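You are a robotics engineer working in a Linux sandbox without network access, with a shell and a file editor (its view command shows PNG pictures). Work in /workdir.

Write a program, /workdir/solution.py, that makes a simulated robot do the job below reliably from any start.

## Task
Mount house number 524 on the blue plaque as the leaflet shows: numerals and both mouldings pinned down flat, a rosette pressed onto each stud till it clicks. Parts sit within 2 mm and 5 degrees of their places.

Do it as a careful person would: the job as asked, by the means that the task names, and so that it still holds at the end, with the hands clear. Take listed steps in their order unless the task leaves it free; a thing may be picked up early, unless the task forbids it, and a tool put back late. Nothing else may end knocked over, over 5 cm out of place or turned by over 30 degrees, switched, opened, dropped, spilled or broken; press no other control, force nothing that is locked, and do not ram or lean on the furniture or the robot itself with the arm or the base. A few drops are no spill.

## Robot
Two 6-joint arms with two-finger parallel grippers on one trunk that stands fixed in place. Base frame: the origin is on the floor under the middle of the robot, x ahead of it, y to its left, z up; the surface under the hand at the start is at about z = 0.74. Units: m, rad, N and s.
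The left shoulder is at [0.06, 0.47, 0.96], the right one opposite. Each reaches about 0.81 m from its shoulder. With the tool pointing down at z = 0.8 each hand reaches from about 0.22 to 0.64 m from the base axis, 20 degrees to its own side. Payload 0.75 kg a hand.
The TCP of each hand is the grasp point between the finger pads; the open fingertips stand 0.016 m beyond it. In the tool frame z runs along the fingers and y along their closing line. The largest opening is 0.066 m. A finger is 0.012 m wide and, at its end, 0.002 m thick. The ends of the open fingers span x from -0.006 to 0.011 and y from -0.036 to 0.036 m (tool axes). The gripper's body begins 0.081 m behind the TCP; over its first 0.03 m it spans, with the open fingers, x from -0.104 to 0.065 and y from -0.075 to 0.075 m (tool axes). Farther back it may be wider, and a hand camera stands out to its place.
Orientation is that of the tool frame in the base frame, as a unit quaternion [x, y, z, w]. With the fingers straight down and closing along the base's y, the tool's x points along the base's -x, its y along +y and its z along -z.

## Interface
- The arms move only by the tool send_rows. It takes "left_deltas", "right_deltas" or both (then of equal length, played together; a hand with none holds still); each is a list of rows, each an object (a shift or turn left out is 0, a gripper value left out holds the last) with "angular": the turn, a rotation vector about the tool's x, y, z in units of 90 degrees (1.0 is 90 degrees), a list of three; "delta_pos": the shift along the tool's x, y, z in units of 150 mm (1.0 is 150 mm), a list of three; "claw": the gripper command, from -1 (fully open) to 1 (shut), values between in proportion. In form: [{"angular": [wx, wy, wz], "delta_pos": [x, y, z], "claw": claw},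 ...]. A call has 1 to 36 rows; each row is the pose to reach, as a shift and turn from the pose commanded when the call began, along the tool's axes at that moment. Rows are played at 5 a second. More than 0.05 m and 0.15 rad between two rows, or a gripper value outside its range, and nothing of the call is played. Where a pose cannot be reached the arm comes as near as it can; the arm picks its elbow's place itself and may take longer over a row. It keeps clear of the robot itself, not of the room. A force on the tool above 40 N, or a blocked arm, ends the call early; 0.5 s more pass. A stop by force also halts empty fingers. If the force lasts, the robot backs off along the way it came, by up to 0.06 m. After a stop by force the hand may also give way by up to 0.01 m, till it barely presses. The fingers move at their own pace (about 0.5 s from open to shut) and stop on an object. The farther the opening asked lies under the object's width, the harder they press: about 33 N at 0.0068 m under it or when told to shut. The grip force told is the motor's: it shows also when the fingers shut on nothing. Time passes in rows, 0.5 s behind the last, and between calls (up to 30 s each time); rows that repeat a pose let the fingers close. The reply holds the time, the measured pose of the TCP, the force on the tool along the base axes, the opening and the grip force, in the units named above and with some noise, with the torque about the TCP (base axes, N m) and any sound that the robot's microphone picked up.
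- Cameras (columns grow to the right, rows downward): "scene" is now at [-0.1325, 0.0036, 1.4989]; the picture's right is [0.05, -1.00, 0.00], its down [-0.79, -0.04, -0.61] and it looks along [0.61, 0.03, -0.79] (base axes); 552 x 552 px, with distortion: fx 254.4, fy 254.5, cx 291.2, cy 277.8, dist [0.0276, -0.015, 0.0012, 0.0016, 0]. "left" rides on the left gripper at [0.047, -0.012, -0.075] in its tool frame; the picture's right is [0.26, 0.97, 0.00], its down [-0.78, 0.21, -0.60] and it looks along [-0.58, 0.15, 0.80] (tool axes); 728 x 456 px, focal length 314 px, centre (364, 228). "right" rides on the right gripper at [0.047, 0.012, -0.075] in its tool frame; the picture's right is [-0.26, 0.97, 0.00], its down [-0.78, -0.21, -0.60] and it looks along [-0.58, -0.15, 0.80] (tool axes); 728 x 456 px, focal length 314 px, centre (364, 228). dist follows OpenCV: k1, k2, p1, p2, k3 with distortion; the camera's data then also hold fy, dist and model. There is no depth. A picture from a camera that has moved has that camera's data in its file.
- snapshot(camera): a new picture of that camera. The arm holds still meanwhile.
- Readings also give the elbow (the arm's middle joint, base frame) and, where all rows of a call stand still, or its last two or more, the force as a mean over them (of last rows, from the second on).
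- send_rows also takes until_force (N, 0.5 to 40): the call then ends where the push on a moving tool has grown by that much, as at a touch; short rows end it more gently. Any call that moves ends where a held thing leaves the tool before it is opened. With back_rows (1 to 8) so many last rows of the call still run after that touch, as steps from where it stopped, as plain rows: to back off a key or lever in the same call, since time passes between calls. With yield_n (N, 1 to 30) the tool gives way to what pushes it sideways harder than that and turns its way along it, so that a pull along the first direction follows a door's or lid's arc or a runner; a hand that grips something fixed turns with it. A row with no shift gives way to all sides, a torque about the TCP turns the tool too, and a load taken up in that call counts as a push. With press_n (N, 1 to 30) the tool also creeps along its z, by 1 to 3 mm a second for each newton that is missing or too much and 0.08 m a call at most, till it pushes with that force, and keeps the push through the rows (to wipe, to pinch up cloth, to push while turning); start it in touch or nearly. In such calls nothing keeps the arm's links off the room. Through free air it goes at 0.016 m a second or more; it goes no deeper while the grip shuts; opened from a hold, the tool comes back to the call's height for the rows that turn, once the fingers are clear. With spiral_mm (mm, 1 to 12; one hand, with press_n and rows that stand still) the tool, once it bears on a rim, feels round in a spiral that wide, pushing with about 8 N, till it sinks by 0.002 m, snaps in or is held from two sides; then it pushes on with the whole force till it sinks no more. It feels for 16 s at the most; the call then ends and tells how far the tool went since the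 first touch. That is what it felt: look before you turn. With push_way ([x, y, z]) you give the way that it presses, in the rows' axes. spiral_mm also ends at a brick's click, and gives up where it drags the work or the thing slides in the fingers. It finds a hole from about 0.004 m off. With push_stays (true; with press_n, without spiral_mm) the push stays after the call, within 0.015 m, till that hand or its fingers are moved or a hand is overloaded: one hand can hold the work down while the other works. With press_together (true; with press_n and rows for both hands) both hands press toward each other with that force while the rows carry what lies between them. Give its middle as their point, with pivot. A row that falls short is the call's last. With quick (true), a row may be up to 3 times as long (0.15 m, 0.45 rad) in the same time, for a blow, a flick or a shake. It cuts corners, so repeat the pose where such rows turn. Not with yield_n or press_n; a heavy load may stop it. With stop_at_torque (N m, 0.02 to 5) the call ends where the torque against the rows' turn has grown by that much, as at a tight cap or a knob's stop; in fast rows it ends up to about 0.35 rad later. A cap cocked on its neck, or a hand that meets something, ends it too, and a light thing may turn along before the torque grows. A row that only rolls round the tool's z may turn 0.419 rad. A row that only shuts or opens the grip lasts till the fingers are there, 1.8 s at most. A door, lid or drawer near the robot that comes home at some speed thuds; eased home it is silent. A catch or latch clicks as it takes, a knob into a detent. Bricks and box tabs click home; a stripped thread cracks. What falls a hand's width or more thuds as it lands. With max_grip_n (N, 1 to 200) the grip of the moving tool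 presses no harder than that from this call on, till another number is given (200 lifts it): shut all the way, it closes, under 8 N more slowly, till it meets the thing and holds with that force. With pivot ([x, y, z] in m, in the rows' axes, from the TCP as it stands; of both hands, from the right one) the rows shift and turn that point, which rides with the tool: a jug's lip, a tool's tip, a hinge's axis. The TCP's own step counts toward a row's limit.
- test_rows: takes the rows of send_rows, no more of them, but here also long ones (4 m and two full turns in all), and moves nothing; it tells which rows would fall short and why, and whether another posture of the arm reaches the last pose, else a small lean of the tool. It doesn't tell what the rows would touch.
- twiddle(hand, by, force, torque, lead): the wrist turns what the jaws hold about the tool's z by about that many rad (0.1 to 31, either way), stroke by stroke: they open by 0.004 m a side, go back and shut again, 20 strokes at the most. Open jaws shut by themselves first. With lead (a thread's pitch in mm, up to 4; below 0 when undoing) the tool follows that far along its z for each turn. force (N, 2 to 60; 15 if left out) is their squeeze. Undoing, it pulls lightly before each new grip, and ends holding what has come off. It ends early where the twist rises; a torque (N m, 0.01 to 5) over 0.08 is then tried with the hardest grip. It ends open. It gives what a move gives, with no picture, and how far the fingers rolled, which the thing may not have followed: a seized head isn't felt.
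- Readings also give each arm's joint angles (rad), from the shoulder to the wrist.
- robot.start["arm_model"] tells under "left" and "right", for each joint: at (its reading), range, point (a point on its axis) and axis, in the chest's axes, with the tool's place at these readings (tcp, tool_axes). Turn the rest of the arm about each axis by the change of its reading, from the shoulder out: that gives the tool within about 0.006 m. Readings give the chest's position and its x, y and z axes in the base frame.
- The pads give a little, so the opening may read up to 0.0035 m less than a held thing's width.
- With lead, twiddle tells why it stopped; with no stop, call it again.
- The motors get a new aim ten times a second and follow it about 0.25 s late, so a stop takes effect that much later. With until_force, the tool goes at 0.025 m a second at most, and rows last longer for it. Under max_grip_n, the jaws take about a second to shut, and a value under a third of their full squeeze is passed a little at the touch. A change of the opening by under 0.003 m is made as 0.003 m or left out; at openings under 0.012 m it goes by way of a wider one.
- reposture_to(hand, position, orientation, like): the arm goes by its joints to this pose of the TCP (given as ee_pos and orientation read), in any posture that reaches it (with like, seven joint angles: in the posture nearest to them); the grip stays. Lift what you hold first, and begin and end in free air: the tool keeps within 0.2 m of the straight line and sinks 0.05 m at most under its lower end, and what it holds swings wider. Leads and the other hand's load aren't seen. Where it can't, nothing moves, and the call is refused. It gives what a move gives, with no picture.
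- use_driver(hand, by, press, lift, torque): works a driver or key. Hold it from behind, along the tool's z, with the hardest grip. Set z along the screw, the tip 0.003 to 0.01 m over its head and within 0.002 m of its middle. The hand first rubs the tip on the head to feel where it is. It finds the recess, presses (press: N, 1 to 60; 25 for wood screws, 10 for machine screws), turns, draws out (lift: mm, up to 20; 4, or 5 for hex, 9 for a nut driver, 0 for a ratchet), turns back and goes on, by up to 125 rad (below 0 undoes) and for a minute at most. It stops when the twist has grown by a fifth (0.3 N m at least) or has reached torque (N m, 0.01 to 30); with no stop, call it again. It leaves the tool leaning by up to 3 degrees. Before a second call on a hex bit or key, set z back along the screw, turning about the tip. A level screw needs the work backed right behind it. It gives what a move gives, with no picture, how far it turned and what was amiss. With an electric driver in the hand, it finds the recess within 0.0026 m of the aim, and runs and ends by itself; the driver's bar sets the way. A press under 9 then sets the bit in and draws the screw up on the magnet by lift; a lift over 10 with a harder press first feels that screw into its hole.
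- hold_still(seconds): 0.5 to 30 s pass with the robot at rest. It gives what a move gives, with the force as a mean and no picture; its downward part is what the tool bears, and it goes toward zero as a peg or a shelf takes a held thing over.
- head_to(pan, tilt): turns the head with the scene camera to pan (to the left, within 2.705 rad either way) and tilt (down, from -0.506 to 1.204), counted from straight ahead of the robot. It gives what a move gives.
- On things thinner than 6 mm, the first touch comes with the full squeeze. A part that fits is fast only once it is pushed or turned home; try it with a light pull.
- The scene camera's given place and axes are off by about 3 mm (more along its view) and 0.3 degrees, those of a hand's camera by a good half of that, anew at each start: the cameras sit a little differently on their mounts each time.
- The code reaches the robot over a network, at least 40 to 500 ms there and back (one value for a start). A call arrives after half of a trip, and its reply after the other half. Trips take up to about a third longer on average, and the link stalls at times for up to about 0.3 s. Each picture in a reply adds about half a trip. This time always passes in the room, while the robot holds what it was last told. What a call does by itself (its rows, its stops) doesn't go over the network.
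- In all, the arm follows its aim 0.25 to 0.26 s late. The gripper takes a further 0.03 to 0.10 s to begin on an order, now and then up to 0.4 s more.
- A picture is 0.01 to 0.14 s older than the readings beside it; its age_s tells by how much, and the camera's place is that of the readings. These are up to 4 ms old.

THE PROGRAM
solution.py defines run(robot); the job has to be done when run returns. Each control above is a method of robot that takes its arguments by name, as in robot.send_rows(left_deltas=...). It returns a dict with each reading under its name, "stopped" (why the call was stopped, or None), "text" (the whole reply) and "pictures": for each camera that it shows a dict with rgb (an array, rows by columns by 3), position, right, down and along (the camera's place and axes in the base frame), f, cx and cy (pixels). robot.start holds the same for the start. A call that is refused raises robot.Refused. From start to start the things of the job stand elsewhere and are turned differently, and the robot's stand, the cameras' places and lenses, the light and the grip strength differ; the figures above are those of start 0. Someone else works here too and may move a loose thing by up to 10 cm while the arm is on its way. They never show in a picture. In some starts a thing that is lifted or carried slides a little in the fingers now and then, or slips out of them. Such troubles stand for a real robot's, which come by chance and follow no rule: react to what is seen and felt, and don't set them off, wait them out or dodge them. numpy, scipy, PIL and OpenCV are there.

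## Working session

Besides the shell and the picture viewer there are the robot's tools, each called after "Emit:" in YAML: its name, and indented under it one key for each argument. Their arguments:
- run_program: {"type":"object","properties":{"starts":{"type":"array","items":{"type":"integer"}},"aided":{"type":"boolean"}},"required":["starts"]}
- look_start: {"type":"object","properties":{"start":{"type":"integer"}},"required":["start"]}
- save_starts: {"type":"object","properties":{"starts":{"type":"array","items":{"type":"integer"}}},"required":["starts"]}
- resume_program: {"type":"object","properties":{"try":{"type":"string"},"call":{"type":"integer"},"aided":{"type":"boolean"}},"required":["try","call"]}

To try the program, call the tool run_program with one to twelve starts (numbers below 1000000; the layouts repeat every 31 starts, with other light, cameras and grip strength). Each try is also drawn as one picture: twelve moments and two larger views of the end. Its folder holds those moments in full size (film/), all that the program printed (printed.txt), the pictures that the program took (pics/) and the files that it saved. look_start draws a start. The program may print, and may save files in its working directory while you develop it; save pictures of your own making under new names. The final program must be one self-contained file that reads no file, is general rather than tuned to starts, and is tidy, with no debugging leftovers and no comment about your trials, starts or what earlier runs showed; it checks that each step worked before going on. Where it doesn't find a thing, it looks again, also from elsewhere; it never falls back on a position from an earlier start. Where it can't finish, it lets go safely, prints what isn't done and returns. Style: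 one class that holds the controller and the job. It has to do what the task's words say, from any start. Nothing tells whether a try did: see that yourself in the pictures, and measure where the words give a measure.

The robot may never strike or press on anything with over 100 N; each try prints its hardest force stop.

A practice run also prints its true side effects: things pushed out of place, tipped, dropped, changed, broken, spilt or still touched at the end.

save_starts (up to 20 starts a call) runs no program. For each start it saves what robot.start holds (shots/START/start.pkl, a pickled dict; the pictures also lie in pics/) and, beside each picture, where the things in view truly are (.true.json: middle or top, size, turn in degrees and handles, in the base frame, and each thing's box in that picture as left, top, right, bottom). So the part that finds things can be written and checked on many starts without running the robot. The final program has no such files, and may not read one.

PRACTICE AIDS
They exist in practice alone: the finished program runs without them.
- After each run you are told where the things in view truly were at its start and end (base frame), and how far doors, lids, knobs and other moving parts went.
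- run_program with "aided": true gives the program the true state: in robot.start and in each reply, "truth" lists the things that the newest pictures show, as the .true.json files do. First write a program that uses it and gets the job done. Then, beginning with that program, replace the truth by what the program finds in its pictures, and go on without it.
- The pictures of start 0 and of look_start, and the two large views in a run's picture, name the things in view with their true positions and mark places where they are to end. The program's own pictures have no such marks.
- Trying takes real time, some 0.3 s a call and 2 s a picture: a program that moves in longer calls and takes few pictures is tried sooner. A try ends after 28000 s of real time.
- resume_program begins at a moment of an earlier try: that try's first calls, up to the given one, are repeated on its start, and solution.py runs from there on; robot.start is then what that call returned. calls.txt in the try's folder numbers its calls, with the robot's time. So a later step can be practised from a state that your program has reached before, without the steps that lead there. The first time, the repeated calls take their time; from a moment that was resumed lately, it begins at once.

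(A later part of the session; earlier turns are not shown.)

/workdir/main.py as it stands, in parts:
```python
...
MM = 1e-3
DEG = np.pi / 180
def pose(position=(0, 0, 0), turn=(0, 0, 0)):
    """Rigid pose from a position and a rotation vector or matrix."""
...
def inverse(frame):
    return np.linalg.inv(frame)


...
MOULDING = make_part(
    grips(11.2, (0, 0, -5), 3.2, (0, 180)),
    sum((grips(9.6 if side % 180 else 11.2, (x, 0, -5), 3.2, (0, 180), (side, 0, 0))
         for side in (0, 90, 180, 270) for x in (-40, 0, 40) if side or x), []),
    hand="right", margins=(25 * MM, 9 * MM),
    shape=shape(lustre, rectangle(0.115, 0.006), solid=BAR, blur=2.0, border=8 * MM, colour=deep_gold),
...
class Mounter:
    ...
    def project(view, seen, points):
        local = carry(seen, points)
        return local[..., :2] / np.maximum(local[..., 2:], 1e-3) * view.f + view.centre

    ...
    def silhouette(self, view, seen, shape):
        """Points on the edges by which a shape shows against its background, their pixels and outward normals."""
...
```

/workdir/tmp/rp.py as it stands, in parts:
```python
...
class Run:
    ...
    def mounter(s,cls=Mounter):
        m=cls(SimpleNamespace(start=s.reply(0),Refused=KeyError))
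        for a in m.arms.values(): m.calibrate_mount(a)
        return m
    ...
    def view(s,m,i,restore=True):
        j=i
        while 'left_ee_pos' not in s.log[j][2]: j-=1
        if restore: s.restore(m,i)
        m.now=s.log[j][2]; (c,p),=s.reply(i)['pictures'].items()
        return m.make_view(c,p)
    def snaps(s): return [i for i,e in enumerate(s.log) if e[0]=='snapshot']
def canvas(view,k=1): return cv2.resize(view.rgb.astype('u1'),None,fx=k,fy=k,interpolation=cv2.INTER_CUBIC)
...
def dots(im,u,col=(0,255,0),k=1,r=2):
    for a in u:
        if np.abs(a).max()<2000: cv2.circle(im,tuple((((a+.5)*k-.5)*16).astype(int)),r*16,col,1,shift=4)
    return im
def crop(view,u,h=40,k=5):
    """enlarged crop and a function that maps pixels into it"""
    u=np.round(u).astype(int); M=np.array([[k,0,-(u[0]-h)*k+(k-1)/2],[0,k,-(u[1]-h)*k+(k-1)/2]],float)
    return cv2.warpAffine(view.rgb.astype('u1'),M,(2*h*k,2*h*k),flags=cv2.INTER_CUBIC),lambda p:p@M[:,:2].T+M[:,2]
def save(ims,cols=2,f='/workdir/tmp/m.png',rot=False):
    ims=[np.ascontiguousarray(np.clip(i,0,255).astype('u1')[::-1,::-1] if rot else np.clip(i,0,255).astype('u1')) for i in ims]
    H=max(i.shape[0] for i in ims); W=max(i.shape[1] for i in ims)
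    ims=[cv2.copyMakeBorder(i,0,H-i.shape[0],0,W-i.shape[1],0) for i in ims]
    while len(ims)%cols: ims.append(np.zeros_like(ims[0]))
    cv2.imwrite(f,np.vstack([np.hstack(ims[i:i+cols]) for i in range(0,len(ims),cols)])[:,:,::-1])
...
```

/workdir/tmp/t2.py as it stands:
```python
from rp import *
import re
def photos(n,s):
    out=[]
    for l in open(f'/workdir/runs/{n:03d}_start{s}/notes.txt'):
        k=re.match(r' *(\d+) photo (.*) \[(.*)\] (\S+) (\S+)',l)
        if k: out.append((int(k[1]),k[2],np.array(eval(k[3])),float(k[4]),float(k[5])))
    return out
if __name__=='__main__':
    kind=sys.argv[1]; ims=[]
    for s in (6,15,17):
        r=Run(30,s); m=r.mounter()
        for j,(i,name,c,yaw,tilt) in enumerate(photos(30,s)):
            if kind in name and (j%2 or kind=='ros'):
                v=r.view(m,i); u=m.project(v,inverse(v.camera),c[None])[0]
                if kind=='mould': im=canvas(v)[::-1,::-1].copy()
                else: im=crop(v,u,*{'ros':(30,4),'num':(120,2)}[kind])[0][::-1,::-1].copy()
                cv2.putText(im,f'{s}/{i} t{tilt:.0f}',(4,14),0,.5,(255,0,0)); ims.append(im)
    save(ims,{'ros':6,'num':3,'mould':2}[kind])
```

Emit:
run_program:
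  starts: [6,15]
  aided: true

```text
start 6: the program ran to its end; ended at 717 s after 386 calls; force stops 0; side effects: none; picture: runs/031_start6/film.png
truly, at the start (base frame, m): blue house plaque middle [0.445, 0.036, 0.752], turned 66.0 degrees; numeral five middle [0.564, 0.309, 0.755], turned -90.0 degrees; numeral two middle [0.454, 0.345, 0.755], turned -90.0 degrees; numeral four middle [0.564, 0.465, 0.755], turned -90.0 degrees; gold moulding middle [0.599, -0.258, 0.755], turned -6.0 degrees; gold moulding middle [0.593, -0.312, 0.755], turned -6.0 degrees; gold rosette middle [0.499, -0.378, 0.75], turned 84.0 degrees; gold rosette middle [0.557, -0.384, 0.75], turned 84.0 degrees; gold rosette middle [0.614, -0.39, 0.75], turned 84.0 degrees; gold rosette middle [0.672, -0.396, 0.75], turned 84.0 degrees; trim tray middle [0.592, -0.327, 0.747], turned -96.0 degrees; numeral tray middle [0.509, 0.387, 0.747], turned -90.0 degrees; numeral three middle [0.454, 0.429, 0.755], turned -90.0 degrees; numeral seven middle [0.564, 0.387, 0.755], turned -90.0 degrees
truly, at the end (base frame, m): blue house plaque middle [0.296, 0.0, 0.752], turned 83.0 degrees; numeral five middle [0.299, -0.07, 0.76], turned 83.0 degrees; numeral two middle [0.308, -0.001, 0.76], turned 83.0 degrees; numeral four middle [0.316, 0.068, 0.76], turned 83.0 degrees; gold moulding middle [0.599, -0.256, 0.755], turned -6.0 degrees; gold moulding middle [0.553, -0.263, 0.755], turned -6.0 degrees; gold rosette middle [0.499, -0.376, 0.75], turned 84.0 degrees; gold rosette middle [0.557, -0.383, 0.75], turned 84.0 degrees; gold rosette middle [0.614, -0.389, 0.75], turned 84.0 degrees; gold rosette middle [0.672, -0.395, 0.75], turned 84.0 degrees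; orange t-shirt middle [0.497, -0.59, 0.775], its own corners (two of the hem, then the upper outer ends) [[0.416, -0.585, 0.742], [0.492, -0.567, 0.741], [0.513, -0.688, 0.741], [0.436, -0.517, 0.743]], the middle of its top edge [0.589, -0.643, 0.742], 17% lying open; numeral three middle [0.454, 0.429, 0.755], turned -90.0 degrees; numeral tray middle [0.509, 0.387, 0.747], turned -90.0 degrees; numeral seven middle [0.564, 0.387, 0.755], turned -90.0 degrees; trim tray middle [0.592, -0.326, 0.747], turned -96.0 degrees
numeral 5: TEST DROP; trying again
numeral 5: the part is no longer where it was; trying again
numeral 2: TEST DROP; trying again
numeral 4: TEST DROP; trying again
lower moulding: TEST DROP; trying again
lower moulding: the part is no longer where it was; trying again
lower moulding: the part is no longer where it was; trying again
lower moulding: the grip missed the part; trying again
lower moulding: the part is no longer where it was; trying again
lower moulding: the part is no longer where it was; trying again
lower moulding: the part is no longer where it was; trying again
lower moulding: the part is no longer where it was; trying again
lower moulding: the part is no longer where it was; trying again
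lower moulding: the part is no longer where it was; trying again
lower moulding: the part is no longer where it was; trying again
lower moulding: the part is no longer where it was; trying again
Not done: upper moulding, lower moulding, upper left rosette, upper right rosette, lower left rosette, lower right rosette

start 15: the program ran to its end; ended at 1228 s after 671 calls; force stops 2, the hardest at 40 N; side effects: none; picture: runs/031_start15/film.png
truly, at the start (base frame, m): blue house plaque middle [0.472, 0.12, 0.752], turned -161.0 degrees; numeral five middle [0.562, 0.361, 0.755], turned -97.0 degrees; numeral two middle [0.456, 0.409, 0.755], turned -97.0 degrees; numeral four middle [0.58, 0.516, 0.755], turned -97.0 degrees; gold moulding middle [0.579, -0.211, 0.755], turned 3.0 degrees; gold moulding middle [0.581, -0.266, 0.755], turned 3.0 degrees; gold rosette middle [0.498, -0.345, 0.75], turned 93.0 degrees; gold rosette middle [0.556, -0.343, 0.75], turned 93.0 degrees; gold rosette middle [0.614, -0.34, 0.75], turned 93.0 degrees; gold rosette middle [0.672, -0.337, 0.75], turned 93.0 degrees; trim tray middle [0.582, -0.281, 0.747], turned -87.0 degrees
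truly, at the end (base frame, m): blue house plaque middle [0.364, -0.091, 0.752], turned -99.0 degrees; numeral five middle [0.363, -0.02, 0.76], turned -99.0 degrees; numeral two middle [0.352, -0.089, 0.76], turned -99.0 degrees; numeral four middle [0.341, -0.159, 0.76], turned -99.0 degrees; gold moulding middle [0.302, -0.081, 0.76], turned -99.0 degrees; gold moulding middle [0.402, -0.098, 0.76], turned -99.0 degrees; gold rosette middle [0.375, -0.235, 0.765], turned 151.0 degrees; gold rosette middle [0.329, 0.056, 0.765], turned -179.0 degrees; gold rosette middle [0.285, -0.22, 0.765], turned 139.0 degrees; gold rosette middle [0.42, 0.041, 0.765], turned 92.0 degrees; orange t-shirt middle [0.5, -0.54, 0.773], its own corners (two of the hem, then the upper outer ends) [[0.417, -0.535, 0.742], [0.492, -0.517, 0.741], [0.514, -0.638, 0.741], [0.436, -0.467, 0.743]], the middle of its top edge [0.589, -0.592, 0.742], 17% lying open; numeral three middle [0.466, 0.493, 0.755], turned -97.0 degrees; numeral tray middle [0.516, 0.445, 0.747], turned -97.0 degrees; numeral seven middle [0.571, 0.438, 0.755], turned -97.0 degrees; trim tray middle [0.586, -0.248, 0.747], turned -74.0 degrees
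numeral 5: TEST DROP; trying again
numeral 2: TEST DROP; trying again
numeral 4: TEST DROP; trying again
numeral 4: the part is no longer where it was; trying again
lower moulding: TEST DROP; trying again
upper moulding: TEST DROP; trying again
upper left rosette: TEST DROP; trying again
upper left rosette: stopped in row 1 (right hand): the force on the tool passed its limit at 40 N (the readings are from after the stop); the commanded pose is now the measured one; trying again
lower left rosette: TEST DROP; trying again
upper right rosette: TEST DROP; trying again
lower right rosette: TEST DROP; trying again
lower right rosette: the grip missed the part; trying again
lower right rosette: the grip missed the part; trying again
lower right rosette: stopped in row 3 (right hand): the force on the tool passed its limit at 40 N (the readings are from after the stop); the commanded pose is now the measured one; trying again
House number 524 is mounted.
```

```bash
cd /workdir; grep -v "creep\|plaque [lr]\|sink\|bear" runs/031_start6/notes.txt | cut -c1-210 | sed -n 1,200p | awk '/=====/{c++} c==1||c>=4' | head -110
```

```text
  13 ===== numeral 5 t 26.2
  15   spot sup 0.98 n 203 sides [39 54 63 64] [555.6 288.2 765.6  -0.3  -0.2 -92.5]
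  15 drag left [ 0.14  -0.046] [-0.147  0.085] expect [347.3  66.   90.7]
  28 grip left 12 placer left lean 0 tilt 0 strain 0.0 0.34
  31   refine pick sup 0.99 n 216 sides [53 55 64 64] [555.  287.7 765.6  -0.4  -0.2 -92.7] d [ 0.5 -0.6 -0.  -0.  -0.  -0.1]
  34   refine pick sup 1.00 n 217 sides [53 55 64 65] [555.  287.9 765.7  -0.4  -0.3 -92.7] d [-0.2 -0.   0.1  0.  -0.  -0.1]
  35   hold left err [ 0.6 -0.   1.  -0.1  0.2  0.2]
  36   gap 0.0453 F [-7.1, 2.1, 3.3]
  38   load sup 0.68 [26 30 35 59] [-0.2 -0.3 -1.4  0.6  0.  -0.6] gap 0.0453
  41 >> numeral 5: TEST DROP; trying again 
  41 recover
  45   spot sup 0.99 n 215 sides [53 54 61 66] [526.6 182.3 739.2 117.7 133.5  -0.7]
  45   TRUTH ('numeral five', [0.539, 0.202, 0.75], 100.0, 180) mine tilt 178
  54 grip left 39 placer right lean 180 tilt 178 strain 0.03 inf
  58   recognise sup 0.14 n 30 sides [ 8  0 13  9] [531.6 180.  743.5 118.2 133.5  -0.6] tilt 178 [(178, 0.14, 0.14)]
  58   spot None
  58   TRUTH ('numeral five', [0.539, 0.202, 0.75], 100.0, 180) mine tilt None
  58 >> numeral 5: the part is no longer where it was; trying again 
  58 recover
  62   spot sup 0.98 n 213 sides [52 54 60 66] [531.4 194.5 740.7 116.8 136.4  -0.6]
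  62   TRUTH ('numeral five', [0.539, 0.202, 0.75], 100.0, 180) mine tilt 179
  62 grip left 39 placer right lean 180 tilt 179 strain 0.02 inf
  65   recognise sup 0.98 n 213 sides [53 55 60 65] [531.8 194.7 741.2 117.  136.3  -0.8] tilt 179 [(179, 0.98, 0.98)]
  68   refine pick sup 0.98 n 213 sides [53 55 59 66] [531.5 194.8 741.2 117.  136.4  -0.8] d [ 0.2 -0.3 -0.   0.   0.  -0. ]
  69   hold left err [-3.6 -2.  -1.5  0.4 -0.3  0. ]
  70   gap 0.0453 F [5.1, -2.5, 4.2]
  72   load sup 0.58 [18 27 30 55] [ 2.8 -0.1  1.3 -0.4  0.1 -1. ] gap 0.0453
  72 handover left offer [420.  -60.  960.  126.   23.6 -18.7] grip 23 q [ 0.7   0.64  1.2   1.04  0.91 -0.98] [0.47 0.77 1.72 2.17 1.68 0.94]
  74     glide l err [-1.7 -2.4 -0.8 -0.2  0.   0.7] F [-9.3, 7.9, 0.6]
  75   load sup 0.78 [36 39 54 37] [ 2.8 -0.2  1.2 -0.3  0.1 -1. ] gap 0.0453
  77     glide r err [-1.4  0.4 -0.3  0.1 -0.3 -0. ] F [-5.9, -3.3, 5.5]
  79     glide r err [-1.6  0.6 -1.6 -0.2 -0.2  0.2] F [-7.3, -2.6, 4.4]
  81     glide r err [-0.5  1.1  0.3 -0.1 -0.2 -0.3] F [-0.7, -2.0, -6.9]
  83     glide r err [-0.7  0.1 -1.1 -0.2 -0.1 -0.3] F [-0.7, -0.9, -7.0]
  83   hold right err [-0.7  0.1 -1.1 -0.2 -0.1 -0.3]
  84   gap 0.0378 F [-0.8, -2.6, 0.4]
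  86     glide l err [-3.1 -1.5 -2.3 -0.2 -0.1  0.5] F [11.4, -8.3, -0.7]
  87     glide l err [-3.4 -0.7 -2.7  0.1 -0.4  0. ] F [9.7, 2.4, -1.1]
  89   load None [-0.  -0.   0.7 -0.   0.2 -0. ] gap 0.0378
  91     glide r err [ 0.4  0.2 -2.6  0.1 -0.4 -0.1] F [10.3, -1.6, -3.0]
  93   load sup 0.84 [28 44 33 63] [-0.6  0.   1.  -0.1  0.7  0.2] gap 0.0376
  96   load sup 0.79 [28 42 34 53] [-0.5  0.1  0.8 -0.   0.8  0.2] gap 0.0376
 100   load sup 0.85 [29 44 35 63] [-0.5  0.1  0.7 -0.   0.9  0.2] gap 0.0376
 105   refine judge sup 0.78 n 169 sides [43 54 21 66] [371.1   8.7 770.5   0.1   0.2  94.4] d [ 0.3  0.1  0.7  0.2  0.  -0.2]
 105 >> numeral 5: mounted 
 197 ===== lower moulding t 364.8
 201   spot sup 0.84 n 281 sides [  0   8 132 141] [ 601.  -305.6  764.6    0.1    0.   174.4]
 201 drag left [ 0.14  -0.046] [-0.044 -0.164] expect [319.9 -89.7  94.7]
 215 grip right 12 placer right lean 0 tilt 0 strain 0.26 0.01
 219   refine pick sup 0.91 n 306 sides [  0   8 156 144] [ 600.5 -307.1  762.9    0.6   -0.   174.3] d [ 0.3  1.5 -1.6 -0.  -0.3 -0.1]
 219   spot sup 0.94 n 317 sides [ 14   8 158 145] [ 593.2 -306.   765.3   -0.1    0.1  174.4]
 222   refine pick sup 0.96 n 217 sides [  0   1 104 112] [ 593.1 -303.9  766.2    0.1    0.   174.4] d [ 0.3 -2.2  1.  -0.  -0.1 -0. ]
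 223   hold right err [ 3.  -0.5  2.7  0.3  0.6 -0. ]
 224   gap 0.011 F [4.6, 1.9, 3.9]
 226   load sup 0.65 [ 0  6 76  1] [-1.4  0.1 -2.8  0.  -0.8 -0.1] gap 0.011
 229 >> lower moulding: TEST DROP; trying again 
 229 recover
 233   spot sup 0.76 n 189 sides [  0   3  82 104] [ 475.4 -261.9  759.2   -9.  -133.5  120.1]
 233   TRUTH ('gold moulding', [0.552, -0.269, 0.755], -6.0, 1) mine tilt 96
 233 drag left [0.14  0.046] [0.   0.08] expect [300.    6.1  82.5]
 246 grip right 209 placer left lean 90 tilt 96 strain 0.15 inf
 250   recognise sup 0.62 n 208 sides [  0   1 105 103] [ 476.4 -259.2  763.6   -0.7   -8.3  174.4] tilt 5 [(99, 0.62, 0.55), (5, 0.62, 0.56), (81, 0.61, 0.15), (174, 0.6, -0.19)]
 250   spot sup 0.86 n 289 sides [  0   0 148 141] [ 541.1 -264.9  762.     3.3    0.1  174.5]
 250   TRUTH ('gold moulding', [0.552, -0.269, 0.755], -6.0, 1) mine tilt 2
 250 >> lower moulding: the part is no longer where it was; trying again 
 250 recover
 254   spot sup 0.81 n 184 sides [ 0  0 97 87] [ 475.4 -256.3  761.4    1.5    0.1  174.5]
 254   TRUTH ('gold moulding', [0.552, -0.269, 0.755], -6.0, 1) mine tilt 1
 254 grip right 12 placer right lean 0 tilt 0 strain 0.01 0.01
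 257   recognise sup 0.57 n 191 sides [  0   0 104  87] [ 474.  -258.4  768.4    1.5    0.4  174.7] tilt 1 [(1, 0.57, 0.57), (86, 0.59, 0.44), (179, 0.57, -0.23), (93, 0.58, 0.19)]
 257   spot sup 0.87 n 294 sides [  5   2 140 152] [ 551.3 -271.8  754.    -4.  -132.8  113.4]
 257   TRUTH ('gold moulding', [0.552, -0.269, 0.755], -6.0, 1) mine tilt 99
 257 grip right 175 placer left lean 90 tilt 99 strain 0.28 inf
 261   recognise sup 0.94 n 316 sides [  9   1 151 155] [ 549.7 -269.6  757.6   -4.7 -137.9  107.7] tilt 104 [(104, 0.94, 1.3), (8, 0.93, 0.87), (78, 0.94, 0.89), (172, 0.93, 0.24)]
 261   spot sup 0.93 n 313 sides [  4   8 160 143] [ 554.1 -265.2  764.1    2.    -0.3  174.5]
 261   TRUTH ('gold moulding', [0.552, -0.269, 0.755], -6.0, 1) mine tilt 1
 261 grip right 12 placer right lean 0 tilt 0 strain 0.01 0.01
 265   recognise sup 0.83 n 280 sides [ 10   2 111 157] [ 549.2 -268.8  761.8   -4.1 -131.9  114.4] tilt 98 [(2, 0.83, 0.83), (83, 0.83, 0.69), (178, 0.81, 0.08), (98, 0.83, 1.24)]
 265 grip right 175 placer left lean 90 tilt 98 strain 0.25 inf
 269   recognise sup 0.92 n 310 sides [ 10   1 145 154] [ 548.3 -269.2  762.4   -3.9 -132.3  113.6] tilt 99 [(99, 0.92, 1.36), (4, 0.92, 0.86), (82, 0.91, 0.94), (176, 0.92, 0.5)]
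 269   spot sup 0.85 n 286 sides [  0   4 138 144] [ 539.  -268.5  758.9   -3.1 -132.5  112.4]
 269   TRUTH ('gold moulding', [0.552, -0.269, 0.755], -6.0, 1) mine tilt 99
 269 >> lower moulding: the part is no longer where it was; trying again 
 269 recover
 273   spot sup 0.89 n 256 sides [  0  14 116 132] [ 555.  -268.5  756.1   -4.5 -131.3  115.8]
 273   TRUTH ('gold moulding', [0.552, -0.269, 0.755], -6.0, 1) mine tilt 97
 273 grip right 210 placer left lean 90 tilt 97 strain 0.14 inf
 276   recognise sup 0.92 n 308 sides [  4   3 147 154] [ 550.5 -269.2  762.4   -3.6 -133.   112.5] tilt 99 [(99, 0.92, 1.38), (4, 0.94, 0.88), (81, 0.92, 0.83), (176, 0.94, 0.25)]
 279   refine pick sup 0.95 n 267 sides [  0   1 126 140] [ 550.2 -267.7  763.1   -3.9 -137.1  107.9] d [ 0.4 -0.4 -1.5 -4.  -0.2  0.1]
 280   hold right err [-0.3  0.3  0.1  0.  -0.3  0.1]
 281   gap 0.0 F [1.2, 1.1, 6.6]
 281 >> lower moulding: the grip missed the part; trying again 
 281 recover
 286   spot None
 286   TRUTH ('gold moulding', [0.553, -0.263, 0.755], -6.0, 1) mine tilt None
 288   spot None
 288   TRUTH ('gold moulding', [0.553, -0.263, 0.755], -6.0, 1) mine tilt None
 290   spot None
 290   TRUTH ('gold moulding', [0.553, -0.263, 0.755], -6.0, 1) mine tilt None
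 292   spot sup 0.87 n 176 sides [ 0  1 87 88] [ 487.9 -248.8  751.2    6.1  124.8  122.3]
 292   TRUTH ('gold moulding', [0.553, -0.263, 0.755], -6.0, 1) mine tilt 91
 292 grip right 66 placer left lean 90 tilt 91 strain 0.02 inf
 295   recognise sup 0.39 n 132 sides [  0   0 107  25] [ 487.7 -253.9  758.4    1.1   -0.9  174.3] tilt 1 [(91, 0.31, 0.05), (179, 0.39, -0.4), (89, 0.32, -0.01), (1, 0.39, 0.33)]
 295   spot None
 295   TRUTH ('gold moulding', [0.553, -0.263, 0.755], -6.0, 1) mine tilt None
 295 >> lower moulding: the part is no longer where it was; trying again 
 295 recover
 299   spot None
 299   TRUTH ('gold moulding', [0.553, -0.263, 0.755], -6.0, 1) mine tilt None
 301   spot None
```

```bash
cd /workdir; grep "=====\|>>\|TRUTH\|grip \|handover\|glide\|hand_over\|hold\|gap [0-9.]* F\|recognise\|!!\|put down" runs/031_start15/notes.txt | cut -c1-190 | grep -v "mounted"
```

```text
  13 ===== numeral 5 t 27.5
  15 grip left 12 placer left lean 0 tilt 0 strain 0.0 0.18
  22   hold left err [ 0.7  0.1 -0.2 -0.  -0.2  0. ]
  23   gap 0.0455 F [-0.3, 0.6, 5.0]
  28 >> numeral 5: TEST DROP; trying again 
  32   TRUTH ('numeral five', [0.559, 0.278, 0.751], -85.0, 27) mine tilt 22
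  32 grip left 13 placer left lean 8 tilt 22 strain 1.15 0.18
  35   recognise sup 0.94 n 204 sides [53 46 64 56] [560.2 271.3 760.9  19.4  21.3 -83.7] tilt 26 [(26, 0.94, 0.94)]
  42   hold left err [-1.2  0.1  0.9  0.2  0.  -0. ]
  43   gap 0.0455 F [-8.6, 5.4, 5.0]
  70 ===== numeral 2 t 120.9
  72 grip left 12 placer left lean 0 tilt 0 strain 0.04 0.01
  79   hold left err [ 1.  -0.3  0.2 -0.2  0.1 -0.1]
  80   gap 0.045 F [0.1, 0.3, 5.0]
  85 >> numeral 2: TEST DROP; trying again 
  89   TRUTH ('numeral two', [0.453, 0.288, 0.749], -96.0, 19) mine tilt 19
  89 grip left 12 placer left lean 0 tilt 19 strain 0.89 0.01
  92   recognise sup 0.98 n 200 sides [56 61 68 70] [455.1 288.4 759.4 -15.6 -14.6 -94.8] tilt 19 [(19, 0.98, 0.98)]
  96   hold left err [-0.3  0.6 -1.  -0.3  0.2 -0.3]
  97   gap 0.045 F [-2.7, 1.5, 3.9]
 115 ===== numeral 4 t 196.8
 117 grip left 12 placer left lean 0 tilt 0 strain 0.0 0.01
 124   hold left err [-1.2  1.4 -0.8 -0.1 -0.2 -0.1]
 125   gap 0.046 F [0.5, -0.1, 4.1]
 130 >> numeral 4: TEST DROP; trying again 
 134   TRUTH ('numeral four', [0.542, 0.413, 0.766], -97.0, 27) mine tilt 26
 134 grip left 12 placer left lean 0 tilt 26 strain 1.62 0.01
 137   recognise sup 0.68 n 138 sides [71 31 27  9] [542.1 406.6 776.2  19.8  22.  -94.8] tilt 26 [(26, 0.68, 0.68)]
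 137   TRUTH ('numeral four', [0.542, 0.413, 0.766], -97.0, 27) mine tilt None
 137 >> numeral 4: the part is no longer where it was; trying again 
 140   TRUTH ('numeral four', [0.542, 0.413, 0.766], -97.0, 27) mine tilt 22
 140 grip left 12 placer left lean 0 tilt 22 strain 1.17 0.01
 143   recognise sup 0.78 n 157 sides [71 39 28 19] [542.2 406.4 775.6  19.9  21.5 -94.8] tilt 26 [(26, 0.78, 0.78)]
 148   hold left err [-0.1 -0.9 -2.6  0.1 -0.2  0.5]
 149   gap 0.0462 F [-3.1, -0.3, 6.2]
 165 ===== lower moulding t 280.1
 203 grip right 4 placer right lean 8 tilt 0 strain 0.24 0.16
 210   hold right err [-0.5  0.3  1.4  0.  -0.2 -0.2]
 211   gap 0.0112 F [-11.5, -5.5, 2.8]
 216 >> lower moulding: TEST DROP; trying again 
 220   TRUTH ('gold moulding', [0.42, -0.163, 0.758], 3.0, 88) mine tilt 93
 220 grip right 184 placer left lean 90 tilt 93 strain 0.07 inf
 223   recognise sup 1.00 n 335 sides [  6  16 153 160] [ 422.  -151.   760.   -87.2    2.4    7.2] tilt 87 [(94, 1.0, 1.06), (174, 0.96, 0.17), (87, 1.0, 1.44), (7, 0.94, 0.88)]
 223 grip right 85 placer left lean 90 tilt 87 strain 0.05 inf
 227   recognise sup 0.99 n 333 sides [ 16   6 162 149] [ 422.3 -151.4  759.5   -3.2 -120.7 -124.7] tilt 88 [(88, 0.99, 1.21), (173, 0.95, 0.36), (93, 0.99, 0.93), (8, 0.96, 0.9)]
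 231   hold right err [ 0.9 -0.6  0.3 -0.1 -0.1  0.3]
 232   gap 0.0097 F [-2.2, -2.5, 5.4]
 234 handover right offer [ 420.    60.   960.    -7.1  -52.2 -160.5] grip 31 q [0.77 0.64 1.23 0.96 0.84 0.26] [0.66 0.45 1.39 0.48 0.89 0.6 ]
 236     glide r err [ 0.4  1.4 -1.2  0.2 -0.3 -0.5] F [-9.8, -8.3, -1.0]
 238     glide l err [-0.8 -2.  -0.8 -0.2 -0.1 -0.2] F [-9.9, 7.3, -2.5]
 240     glide l err [-1.2 -2.3 -1.8  0.3 -0.2  0.2] F [2.4, -0.3, 3.9]
 242     glide l err [-0.1  0.4 -0.2 -0.1  0.2  0.1] F [-4.0, 2.9, 1.8]
 244     glide l err [-0.2 -2.6 -1.5  0.1  0.1  0. ] F [-5.6, 3.7, 1.2]
 244   hold left err [-0.2 -2.6 -1.5  0.1  0.1  0. ]
 245   gap 0.0112 F [-5.7, 6.2, 0.9]
 247     glide r err [-0.7  1.3 -0.6  0.  -0.2 -0.5] F [10.6, 9.4, -1.8]
 248     glide r err [-0.9  0.3  0.   0.  -0.3 -0. ] F [8.8, -1.7, -2.8]
 251     glide l err [ 0.3  1.   0.  -0.2 -0.3  0.1] F [9.6, 1.4, -0.4]
 277 ===== upper moulding t 516.0
 280   TRUTH ('gold moulding', [0.581, -0.266, 0.755], 3.0, 0) mine tilt 90
 280 grip right 165 placer left lean 90 tilt 90 strain 0.01 inf
 283   recognise sup 0.96 n 323 sides [  7   9 156 151] [ 584.4 -272.2  759.5  100.4    2.6    1.6] tilt 100 [(100, 0.96, 1.19), (176, 0.96, 0.5), (81, 0.96, 0.77), (4, 0.95, 0.89)]
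 287   hold right err [ 0.7  1.1  0.2  0.1 -0.1 -0.1]
 288   gap 0.012 F [-1.9, -0.9, 6.1]
 290 handover right offer [420.    0.  960.   25.3  72.6 120.7] grip 14 q [ 0.89  0.47  1.3  -0.11  0.86 -1.48] [ 0.62  0.72  1.18  1.13  1.26 -0.44]
 292     glide r err [ 1.9 -1.4 -2.3  0.2 -0.2 -0.2] F [-8.2, -8.8, -2.7]
 294     glide l err [ 1.9  2.7  1.2 -0.4  0.3 -0.3] F [-13.2, 7.0, -1.0]
 296     glide l err [ 1.1  1.  -0.9 -0.3 -0.  -0. ] F [-7.2, 4.8, 1.2]
 298     glide l err [ 1.4  1.1 -1.5 -0.1  0.2 -0.4] F [-12.7, 9.1, 0.1]
 300     glide l err [ 0.6  2.1 -1.4 -0.2 -0.  -0.4] F [-11.0, 9.2, 1.2]
 300   hold left err [ 0.6  2.1 -1.4 -0.2 -0.  -0.4]
 301   gap 0.0097 F [-13.0, 9.8, -0.5]
 303     glide r err [ 1.4 -1.3 -4.6  0.5  0.1  0. ] F [8.3, 10.3, -0.1]
 304     glide r err [ 1.6  1.8 -3.1 -0.1 -0.2 -0.1] F [8.2, -2.7, -2.0]
 309 >> upper moulding: TEST DROP; trying again 
 312     glide l err [ 1.   2.4 -1.7 -0.1 -0.4 -0.4] F [10.3, 2.2, 0.2]
 315   TRUTH ('gold moulding', [0.41, -0.041, 0.762], 156.0, 89) mine tilt 86
 315 grip right 210 placer left lean 90 tilt 86 strain 0.23 inf
 318   recognise sup 0.97 n 326 sides [  9   8 148 161] [ 409.2  -49.1  761.2  -13.4 -103.3  116.8] tilt 81 [(81, 0.97, 1.47), (8, 0.95, 0.89), (99, 0.97, 0.65), (172, 0.95, 0.55)]
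 322   hold right err [ 0.6  0.4 -0.9 -0.3 -0.   0.2]
 323   gap 0.0097 F [-11.3, -14.5, 2.9]
 325 handover right offer [340.   60.  890.  -56.4  35.1 -52.3] grip 5 q [ 1.15  0.56  1.36 -0.36  0.86 -0.74] [ 0.6   0.73  1.43  1.07  1.46 -0.74]
 327     glide r err [-3.1  1.1 -1.8  0.2 -0.3 -0.4] F [-4.2, -11.7, -0.7]
 329     glide l err [ 2.8  1.   1.9 -0.3  0.3 -0.3] F [-9.9, 4.4, 1.5]
 331     glide l err [ 1.5  2.3  1.6 -0.4  0.1 -0.6] F [0.4, -0.4, 3.2]
 333     glide l err [ 0.9  2.3 -0.1 -0.   0.  -0.5] F [1.6, -0.1, 3.6]
 335     glide l err [ 0.9  3.  -1.2 -0.4 -0.  -0.4] F [2.1, -0.4, 2.5]
 335   hold left err [ 0.9  3.  -1.2 -0.4 -0.  -0.4]
 336   gap 0.0112 F [-0.4, 1.2, 2.9]
 338     glide r err [-0.1 -0.6 -1.3  0.1 -0.1 -0. ] F [5.7, 12.4, -1.4]
 339     glide r err [-0.6 -0.2 -1.6 -0.  -0.3 -0.1] F [9.9, -2.5, -1.3]
 342     glide l err [ 0.6  2.  -2.7 -0.1 -0.3 -0.2] F [11.2, 0.6, 0.2]
 359 ===== upper left rosette t 697.1
 362 grip right 3 placer right lean 24 tilt 0 strain 1.51 1.59
 370   hold right err [ 0.3  0.1  0.7 -0.  -0.   0. ]
 371   gap 0.019 F [-6.1, -1.7, 4.9]
 376 >> upper left rosette: TEST DROP; trying again 
 380   TRUTH ('gold rosette', [0.62, -0.25, 0.75], 93.0, 0) mine tilt 1
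 386 !! ['stopped in row 1 (right hand): the force on the tool passed its limit at 40 N (the readings are from after the stop); the commanded pose is now the measured one']
 386 >> upper left rosette: stopped in row 1 (right hand): the force on the tool passed its limit at 40 N (the readings are from after the stop); the commanded pose is now the measured one; 
 392   TRUTH ('gold rosette', [0.62, -0.25, 0.75], 93.0, 0) mine tilt 1
 404 grip right 8 placer right lean 16 tilt 0 strain 0.67 0.98
 407   recognise sup 1.00 n 90 sides [24 24 33 33] [ 621.3 -252.5  757.1   -0.6   -1.6   21.2] tilt 2 [(2, 1.0, 1.0), (178, 1.0, 0.74), (88, 0.35, 0.29), (91, 0.23, -0.03), (91, 0.39, 0.13),
 411   hold right err [-0.5  0.  -0.1 -0.1 -0.1 -0. ]
 412   gap 0.019 F [-2.1, -1.6, 4.0]
 449 !! ['heard: snap']
 453 ===== lower left rosette t 858.8
 455   TRUTH ('gold rosette', [0.556, -0.342, 0.75], 93.0, 0) mine tilt 1
 455 grip right 1 placer right lean 8 tilt 0 strain 0.16 0.33
 458   recognise sup 1.00 n 90 sides [24 24 33 33] [ 554.8 -344.1  756.8   -0.8   -0.4   21. ] tilt 1 [(1, 1.0, 1.0), (179, 1.0, 0.74), (89, 0.14, -0.05), (90, 0.41, 0.15), (90, 0.48, 0.22),
 462   hold right err [ 0.   0.9  1.4 -0.1  0.   0.1]
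 463   gap 0.0187 F [-0.2, 0.4, 4.3]
 468 >> lower left rosette: TEST DROP; trying again 
 472   TRUTH ('gold rosette', [0.544, -0.321, 0.75], 93.0, 0) mine tilt 1
 472 grip right 61 placer right lean 8 tilt 0 strain 0.2 0.33
 475   recognise sup 1.00 n 90 sides [33 33 24 24] [ 543.3 -322.7  756.5   -1.5   -0.5   21.9] tilt 2 [(2, 1.0, 1.0), (179, 1.0, 0.74), (90, 0.48, 0.22), (91, 0.63, 0.37), (91, 0.29, 0.03), 
 479   hold right err [ 0.7 -1.3  0.9  0.4  0.   0.2]
 480   gap 0.019 F [-1.3, 0.2, 5.5]
 498 !! ['heard: snap']
 502 ===== upper right rosette t 936.6
 504   TRUTH ('gold rosette', [0.498, -0.345, 0.75], 93.0, 0) mine tilt 1
 504 grip right 0 placer right lean 0 tilt 0 strain 0.0 0.36
 507   recognise sup 0.98 n 88 sides [24 23 33 31] [ 496.5 -346.3  757.1    1.    -1.3   21.8] tilt 2 [(2, 0.98, 0.98), (178, 0.98, 0.72), (91, 0.25, -0.01), (90, 0.34, 0.08), (90, 0.47, 0.2
 511   hold right err [ 2.5  0.5  1.4 -0.1  0.8 -0.2]
 512   gap 0.0185 F [0.8, -0.4, 2.9]
 517 >> upper right rosette: TEST DROP; trying again 
 521   TRUTH ('gold rosette', [0.417, -0.273, 0.746], 92.0, 0) mine tilt 1
 521 grip right 66 placer right lean 0 tilt 0 strain 0.15 0.36
 524   recognise sup 0.97 n 87 sides [24 31 32 24] [ 415.7 -274.1  753.7   -0.3   -0.7   22.4] tilt 1 [(1, 0.97, 0.97), (179, 0.97, 0.71), (92, 0.42, 0.16), (91, 0.52, 0.26), (91, 0.45, 0.19
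 528   hold right err [ 0.6 -2.7  1.2  0.2  0.3  0.3]
 529   gap 0.019 F [-2.8, -1.3, 3.5]
 563 !! ['heard: snap']
 567 ===== lower right rosette t 1035.5
 569   TRUTH ('gold rosette', [0.614, -0.34, 0.75], 93.0, 0) mine tilt 1
 569 grip right 1 placer right lean 8 tilt 0 strain 0.16 1.82
 572   recognise sup 0.99 n 89 sides [24 24 32 33] [ 612.7 -341.6  758.1   -0.2   -0.4    1.3] tilt 0 [(0, 0.99, 0.99), (180, 0.98, 0.78), (91, 0.19, -0.07), (91, 0.33, 0.07), (92, 0.52, 0.2
 576   hold right err [ 0.9  0.2  0.9 -0.1  0.2 -0.3]
 577   gap 0.019 F [-0.8, 0.2, 1.9]
 582 >> lower right rosette: TEST DROP; trying again 
 586   TRUTH ('gold rosette', [0.429, -0.271, 0.746], 93.0, 0) mine tilt 1
 586 grip right 55 placer right lean 8 tilt 0 strain 0.3 1.82
 589   recognise sup 1.00 n 90 sides [33 33 24 24] [ 427.3 -271.8  752.4   -0.2   -0.4   21.2] tilt 0 [(0, 1.0, 1.0), (179, 1.0, 0.74), (91, 0.49, 0.23), (90, 0.38, 0.19), (91, 0.35, 0.09), 
 594   hold right err [-0.9  1.8 -2.6 -0.1  0.   0.3]
 595   gap 0.0255 F [-1.4, -0.7, 9.5]
 595 >> lower right rosette: the grip missed the part; trying again 
 600   TRUTH ('gold rosette', [0.429, -0.272, 0.746], 86.0, 0) mine tilt 1
 600 grip right 49 placer right lean 8 tilt 0 strain 0.36 1.82
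 603   recognise sup 0.66 n 59 sides [12 23 21 23] [ 427.6 -273.1  751.9   -0.3   -0.3   21.9] tilt 0 [(0, 0.66, 0.66), (179, 0.66, 0.4), (90, 0.23, 0.14), (90, 0.26, 0.03), (89, 0.22, 0.16)
 603   TRUTH ('gold rosette', [0.429, -0.272, 0.746], 86.0, 0) mine tilt 0
 608   hold right err [ 0.2  1.1 -2.3  0.1  0.3  0.4]
 609   gap 0.025 F [-1.7, -2.7, 12.2]
 609 >> lower right rosette: the grip missed the part; trying again 
 614   TRUTH ('gold rosette', [0.43, -0.274, 0.746], 80.0, 0) mine tilt 1
 614 grip right 31 placer right lean 8 tilt 0 strain 0.42 1.82
 618   recognise sup 0.69 n 62 sides [13 18 23 27] [ 428.4 -275.   752.3   -1.1   -0.9   22.1] tilt 1 [(1, 0.69, 0.69), (179, 0.67, 0.41), (88, 0.2, 0.14), (89, 0.44, 0.38), (88, 0.39, 0.33)
 618   TRUTH ('gold rosette', [0.43, -0.274, 0.746], 80.0, 0) mine tilt 0
 623 !! ['stopped in row 3 (right hand): the force on the tool passed its limit at 40 N (the readings are from after the stop); the commanded pose is now the measured one']
 623 >> lower right rosette: stopped in row 3 (right hand): the force on the tool passed its limit at 40 N (the readings are from after the stop); the commanded pose is now the measured one;
 630   TRUTH ('gold rosette', [0.43, -0.274, 0.746], 80.0, 0) mine tilt 2
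 630 grip right 66 placer right lean 0 tilt 0 strain 0.05 2.37
 633   recognise sup 0.97 n 87 sides [24 30 33 24] [ 428.3 -274.8  753.2   -0.6   -0.1   22.2] tilt 1 [(1, 0.97, 0.97), (179, 0.96, 0.7), (88, 0.36, 0.13), (88, 0.45, 0.19), (89, 0.45, 0.19)
 640   hold right err [ 1.4  1.8  0.5 -0.2  0.2  0.1]
 641   gap 0.019 F [-6.3, -3.5, 3.6]
 660 !! ['heard: snap']
 664 ===== review t 1216.1
```

```bash
cd /workdir/tmp; cat > t8.py <<'EOF'
from rp import *
ims=[]
for n,s,i in ((31,15,283),(31,15,227),(31,6,261),(31,15,589),(31,15,592),(31,15,618)):
    r=Run(n,s); m=r.mounter(); i=max(j for j in r.snaps() if j<=i); v=r.view(m,i); ims.append(canvas(v))
save(ims,2,rot=True)
EOF
python3 t8.py; cd ..; sed -n '/^ 586/,/^ 641/p' runs/031_start15/notes.txt | cut -c1-160 | grep -v "recog\|TRUTH"; grep survey runs/031_start15/notes.txt
```

```text
 586   spot sup 0.89 n 80 sides [23 33 23 24] [ 426.7 -271.3  752.5   -0.1   -0.5   21.6]
 586 grip right 55 placer right lean 8 tilt 0 strain 0.3 1.82
 592   refine pick sup 1.00 n 90 sides [33 33 24 24] [ 427.4 -271.8  752.6   -0.6   -0.3   20.9] d [ 0.  -0.   0.1 -0.4  0.1 -0.3]
 594     sink [ 2.  -0.   2.5] [1.8 0.2 2.7]
 594   hold right err [-0.9  1.8 -2.6 -0.1  0.   0.3]
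 595   gap 0.0255 F [-1.4, -0.7, 9.5]
 595 >> lower right rosette: the grip missed the part; trying again 
 595 recover
 600   spot sup 0.91 n 82 sides [22 30 30 24] [ 428.3 -272.7  748.6   -0.6   -0.4   21.5]
 600 grip right 49 placer right lean 8 tilt 0 strain 0.36 1.82
 603   spot sup 0.63 n 57 sides [11 22 20 23] [ 427.7 -273.1  752.     0.3   -0.2   22.2]
 606   refine pick sup 0.74 n 67 sides [10 24 30 23] [ 427.7 -273.2  752.4   -0.4   -1.6   21.7] d [ 0.  -0.1  0.4 -0.9 -1.2 -0.5]
 608     sink [ 0.2 -0.6  2.4] [1.2 0.3 2.3]
 608   hold right err [ 0.2  1.1 -2.3  0.1  0.3  0.4]
 609   gap 0.025 F [-1.7, -2.7, 12.2]
 609 >> lower right rosette: the grip missed the part; trying again 
 609 recover
 614   spot sup 0.89 n 80 sides [23 33 33 24] [ 428.6 -274.2  750.7   -0.9   -0.9   21.6]
 614 grip right 31 placer right lean 8 tilt 0 strain 0.42 1.82
 618   spot sup 0.66 n 59 sides [11 17 21 27] [ 428.9 -275.2  753.    -0.3    0.1   22.4]
 621   refine pick sup 0.64 n 58 sides [ 8 19 17 27] [ 428.9 -275.4  752.6   -0.5    0.9   22.4] d [-0.1 -0.2 -0.4  0.   0.8 -0.1]
 623 !! ['stopped in row 3 (right hand): the force on the tool passed its limit at 40 N (the readings are from after the stop); the commanded pose is now the me
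 623 >> lower right rosette: stopped in row 3 (right hand): the force on the tool passed its limit at 40 N (the readings are from after the stop); the commanded
 623 recover
 626 in step right False
 630   spot sup 1.00 n 90 sides [33 33 33 24] [ 428.6 -274.2  750.9   -2.1   -0.7   21.9]
 630 grip right 66 placer right lean 0 tilt 0 strain 0.05 2.37
 636   refine pick sup 0.99 n 89 sides [24 32 33 24] [ 427.8 -274.9  753.5   -0.4   -0.5   22.1] d [-0.5  0.1  0.3  0.1 -0.4 -0.1]
 638     sink [2.2 2.3 9.6] [5.  3.3 9.4]
 640     sink [-1.1  2.  -0.5] [-1.1  2.  -0.5]
 640   hold right err [ 1.4  1.8  0.5 -0.2  0.2  0.1]
 641   gap 0.019 F [-6.3, -3.5, 3.6]
   5 survey [466.  133.9  18.5] {'left': array([515. , 447.5,  85. ]), 'right': array([ 575. , -272.5,   95. ])}
```

View /workdir/tmp/m.png

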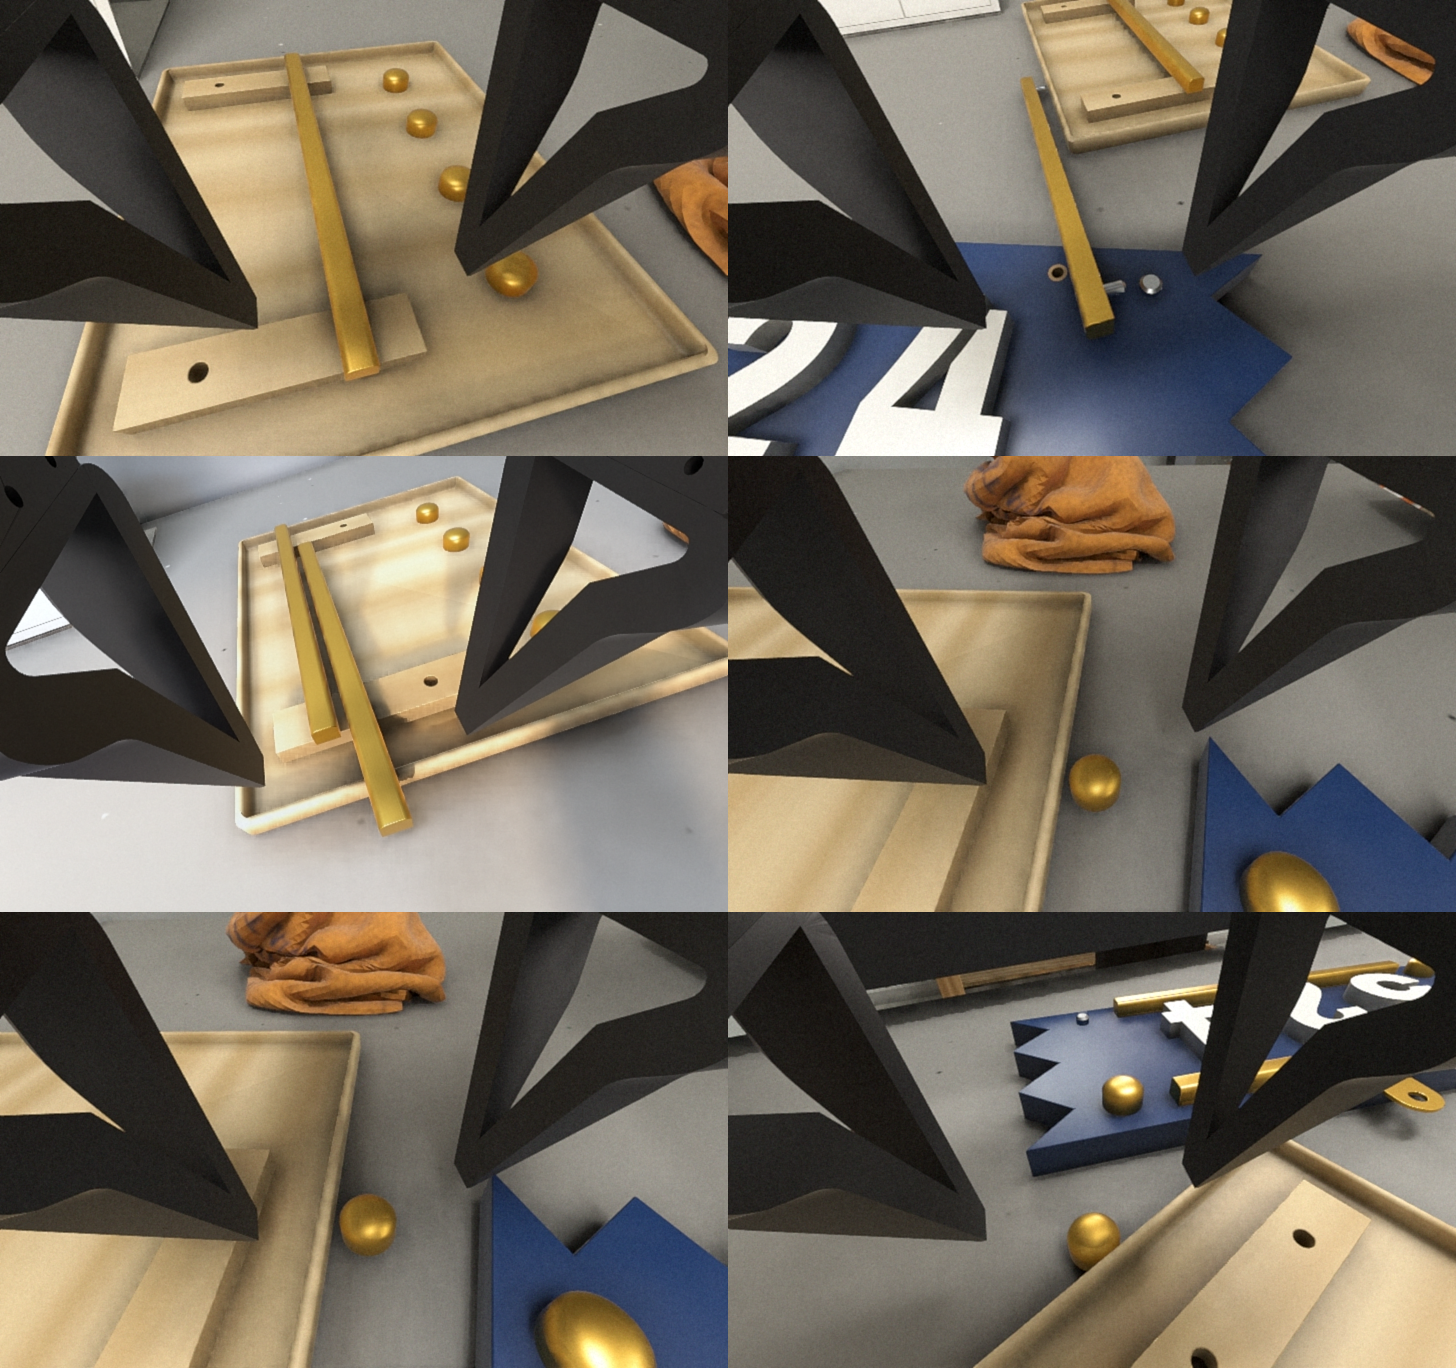

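```bash
cd /workdir; cat runs/02[6-9]_*/notes.txt | awk '/=====/{m=($0~/moulding/)} m&&/ load /{print $NF}' | sort | uniq -c; cd tmp; cat > t9.py <<'EOF'
from rp import *
from t2 import photos
ims=[]
cases=[(31,15,283),(31,15,227),(31,15,318),(31,6,261),(31,6,269),(31,15,220),(31,15,280),(31,15,315)]
import re
for n,s,i in cases:
    r=Run(n,s); m=r.mounter(); v=r.view(m,i)
    line=[l for l in open(r.dir+'/notes.txt') if l.startswith(f'{i:4d} ') and ('recognise' in l or 'spot sup' in l)][0]
    a=np.array(re.findall(r'\[([^\]]*)\]',line)[1].split(),float); fr=pose(a[:3]*MM,a[3:]*DEG)
    seen=inverse(v.camera)@fr
    for x in (-.1,.1):
        u=m.project(v,seen,np.array([x,0,-.012])); im,f=crop(v,u,22,5)
        P,uu,nn=m.silhouette(v,seen,MOULDING.marks[int(x>0)]); dots(im,f(uu),r=1); ims.append(im)
save(ims,8,rot=True)
EOF
python3 t9.py
```

```text
    101 0.011
     27 0.0111
    130 0.0112
     36 0.0113
```

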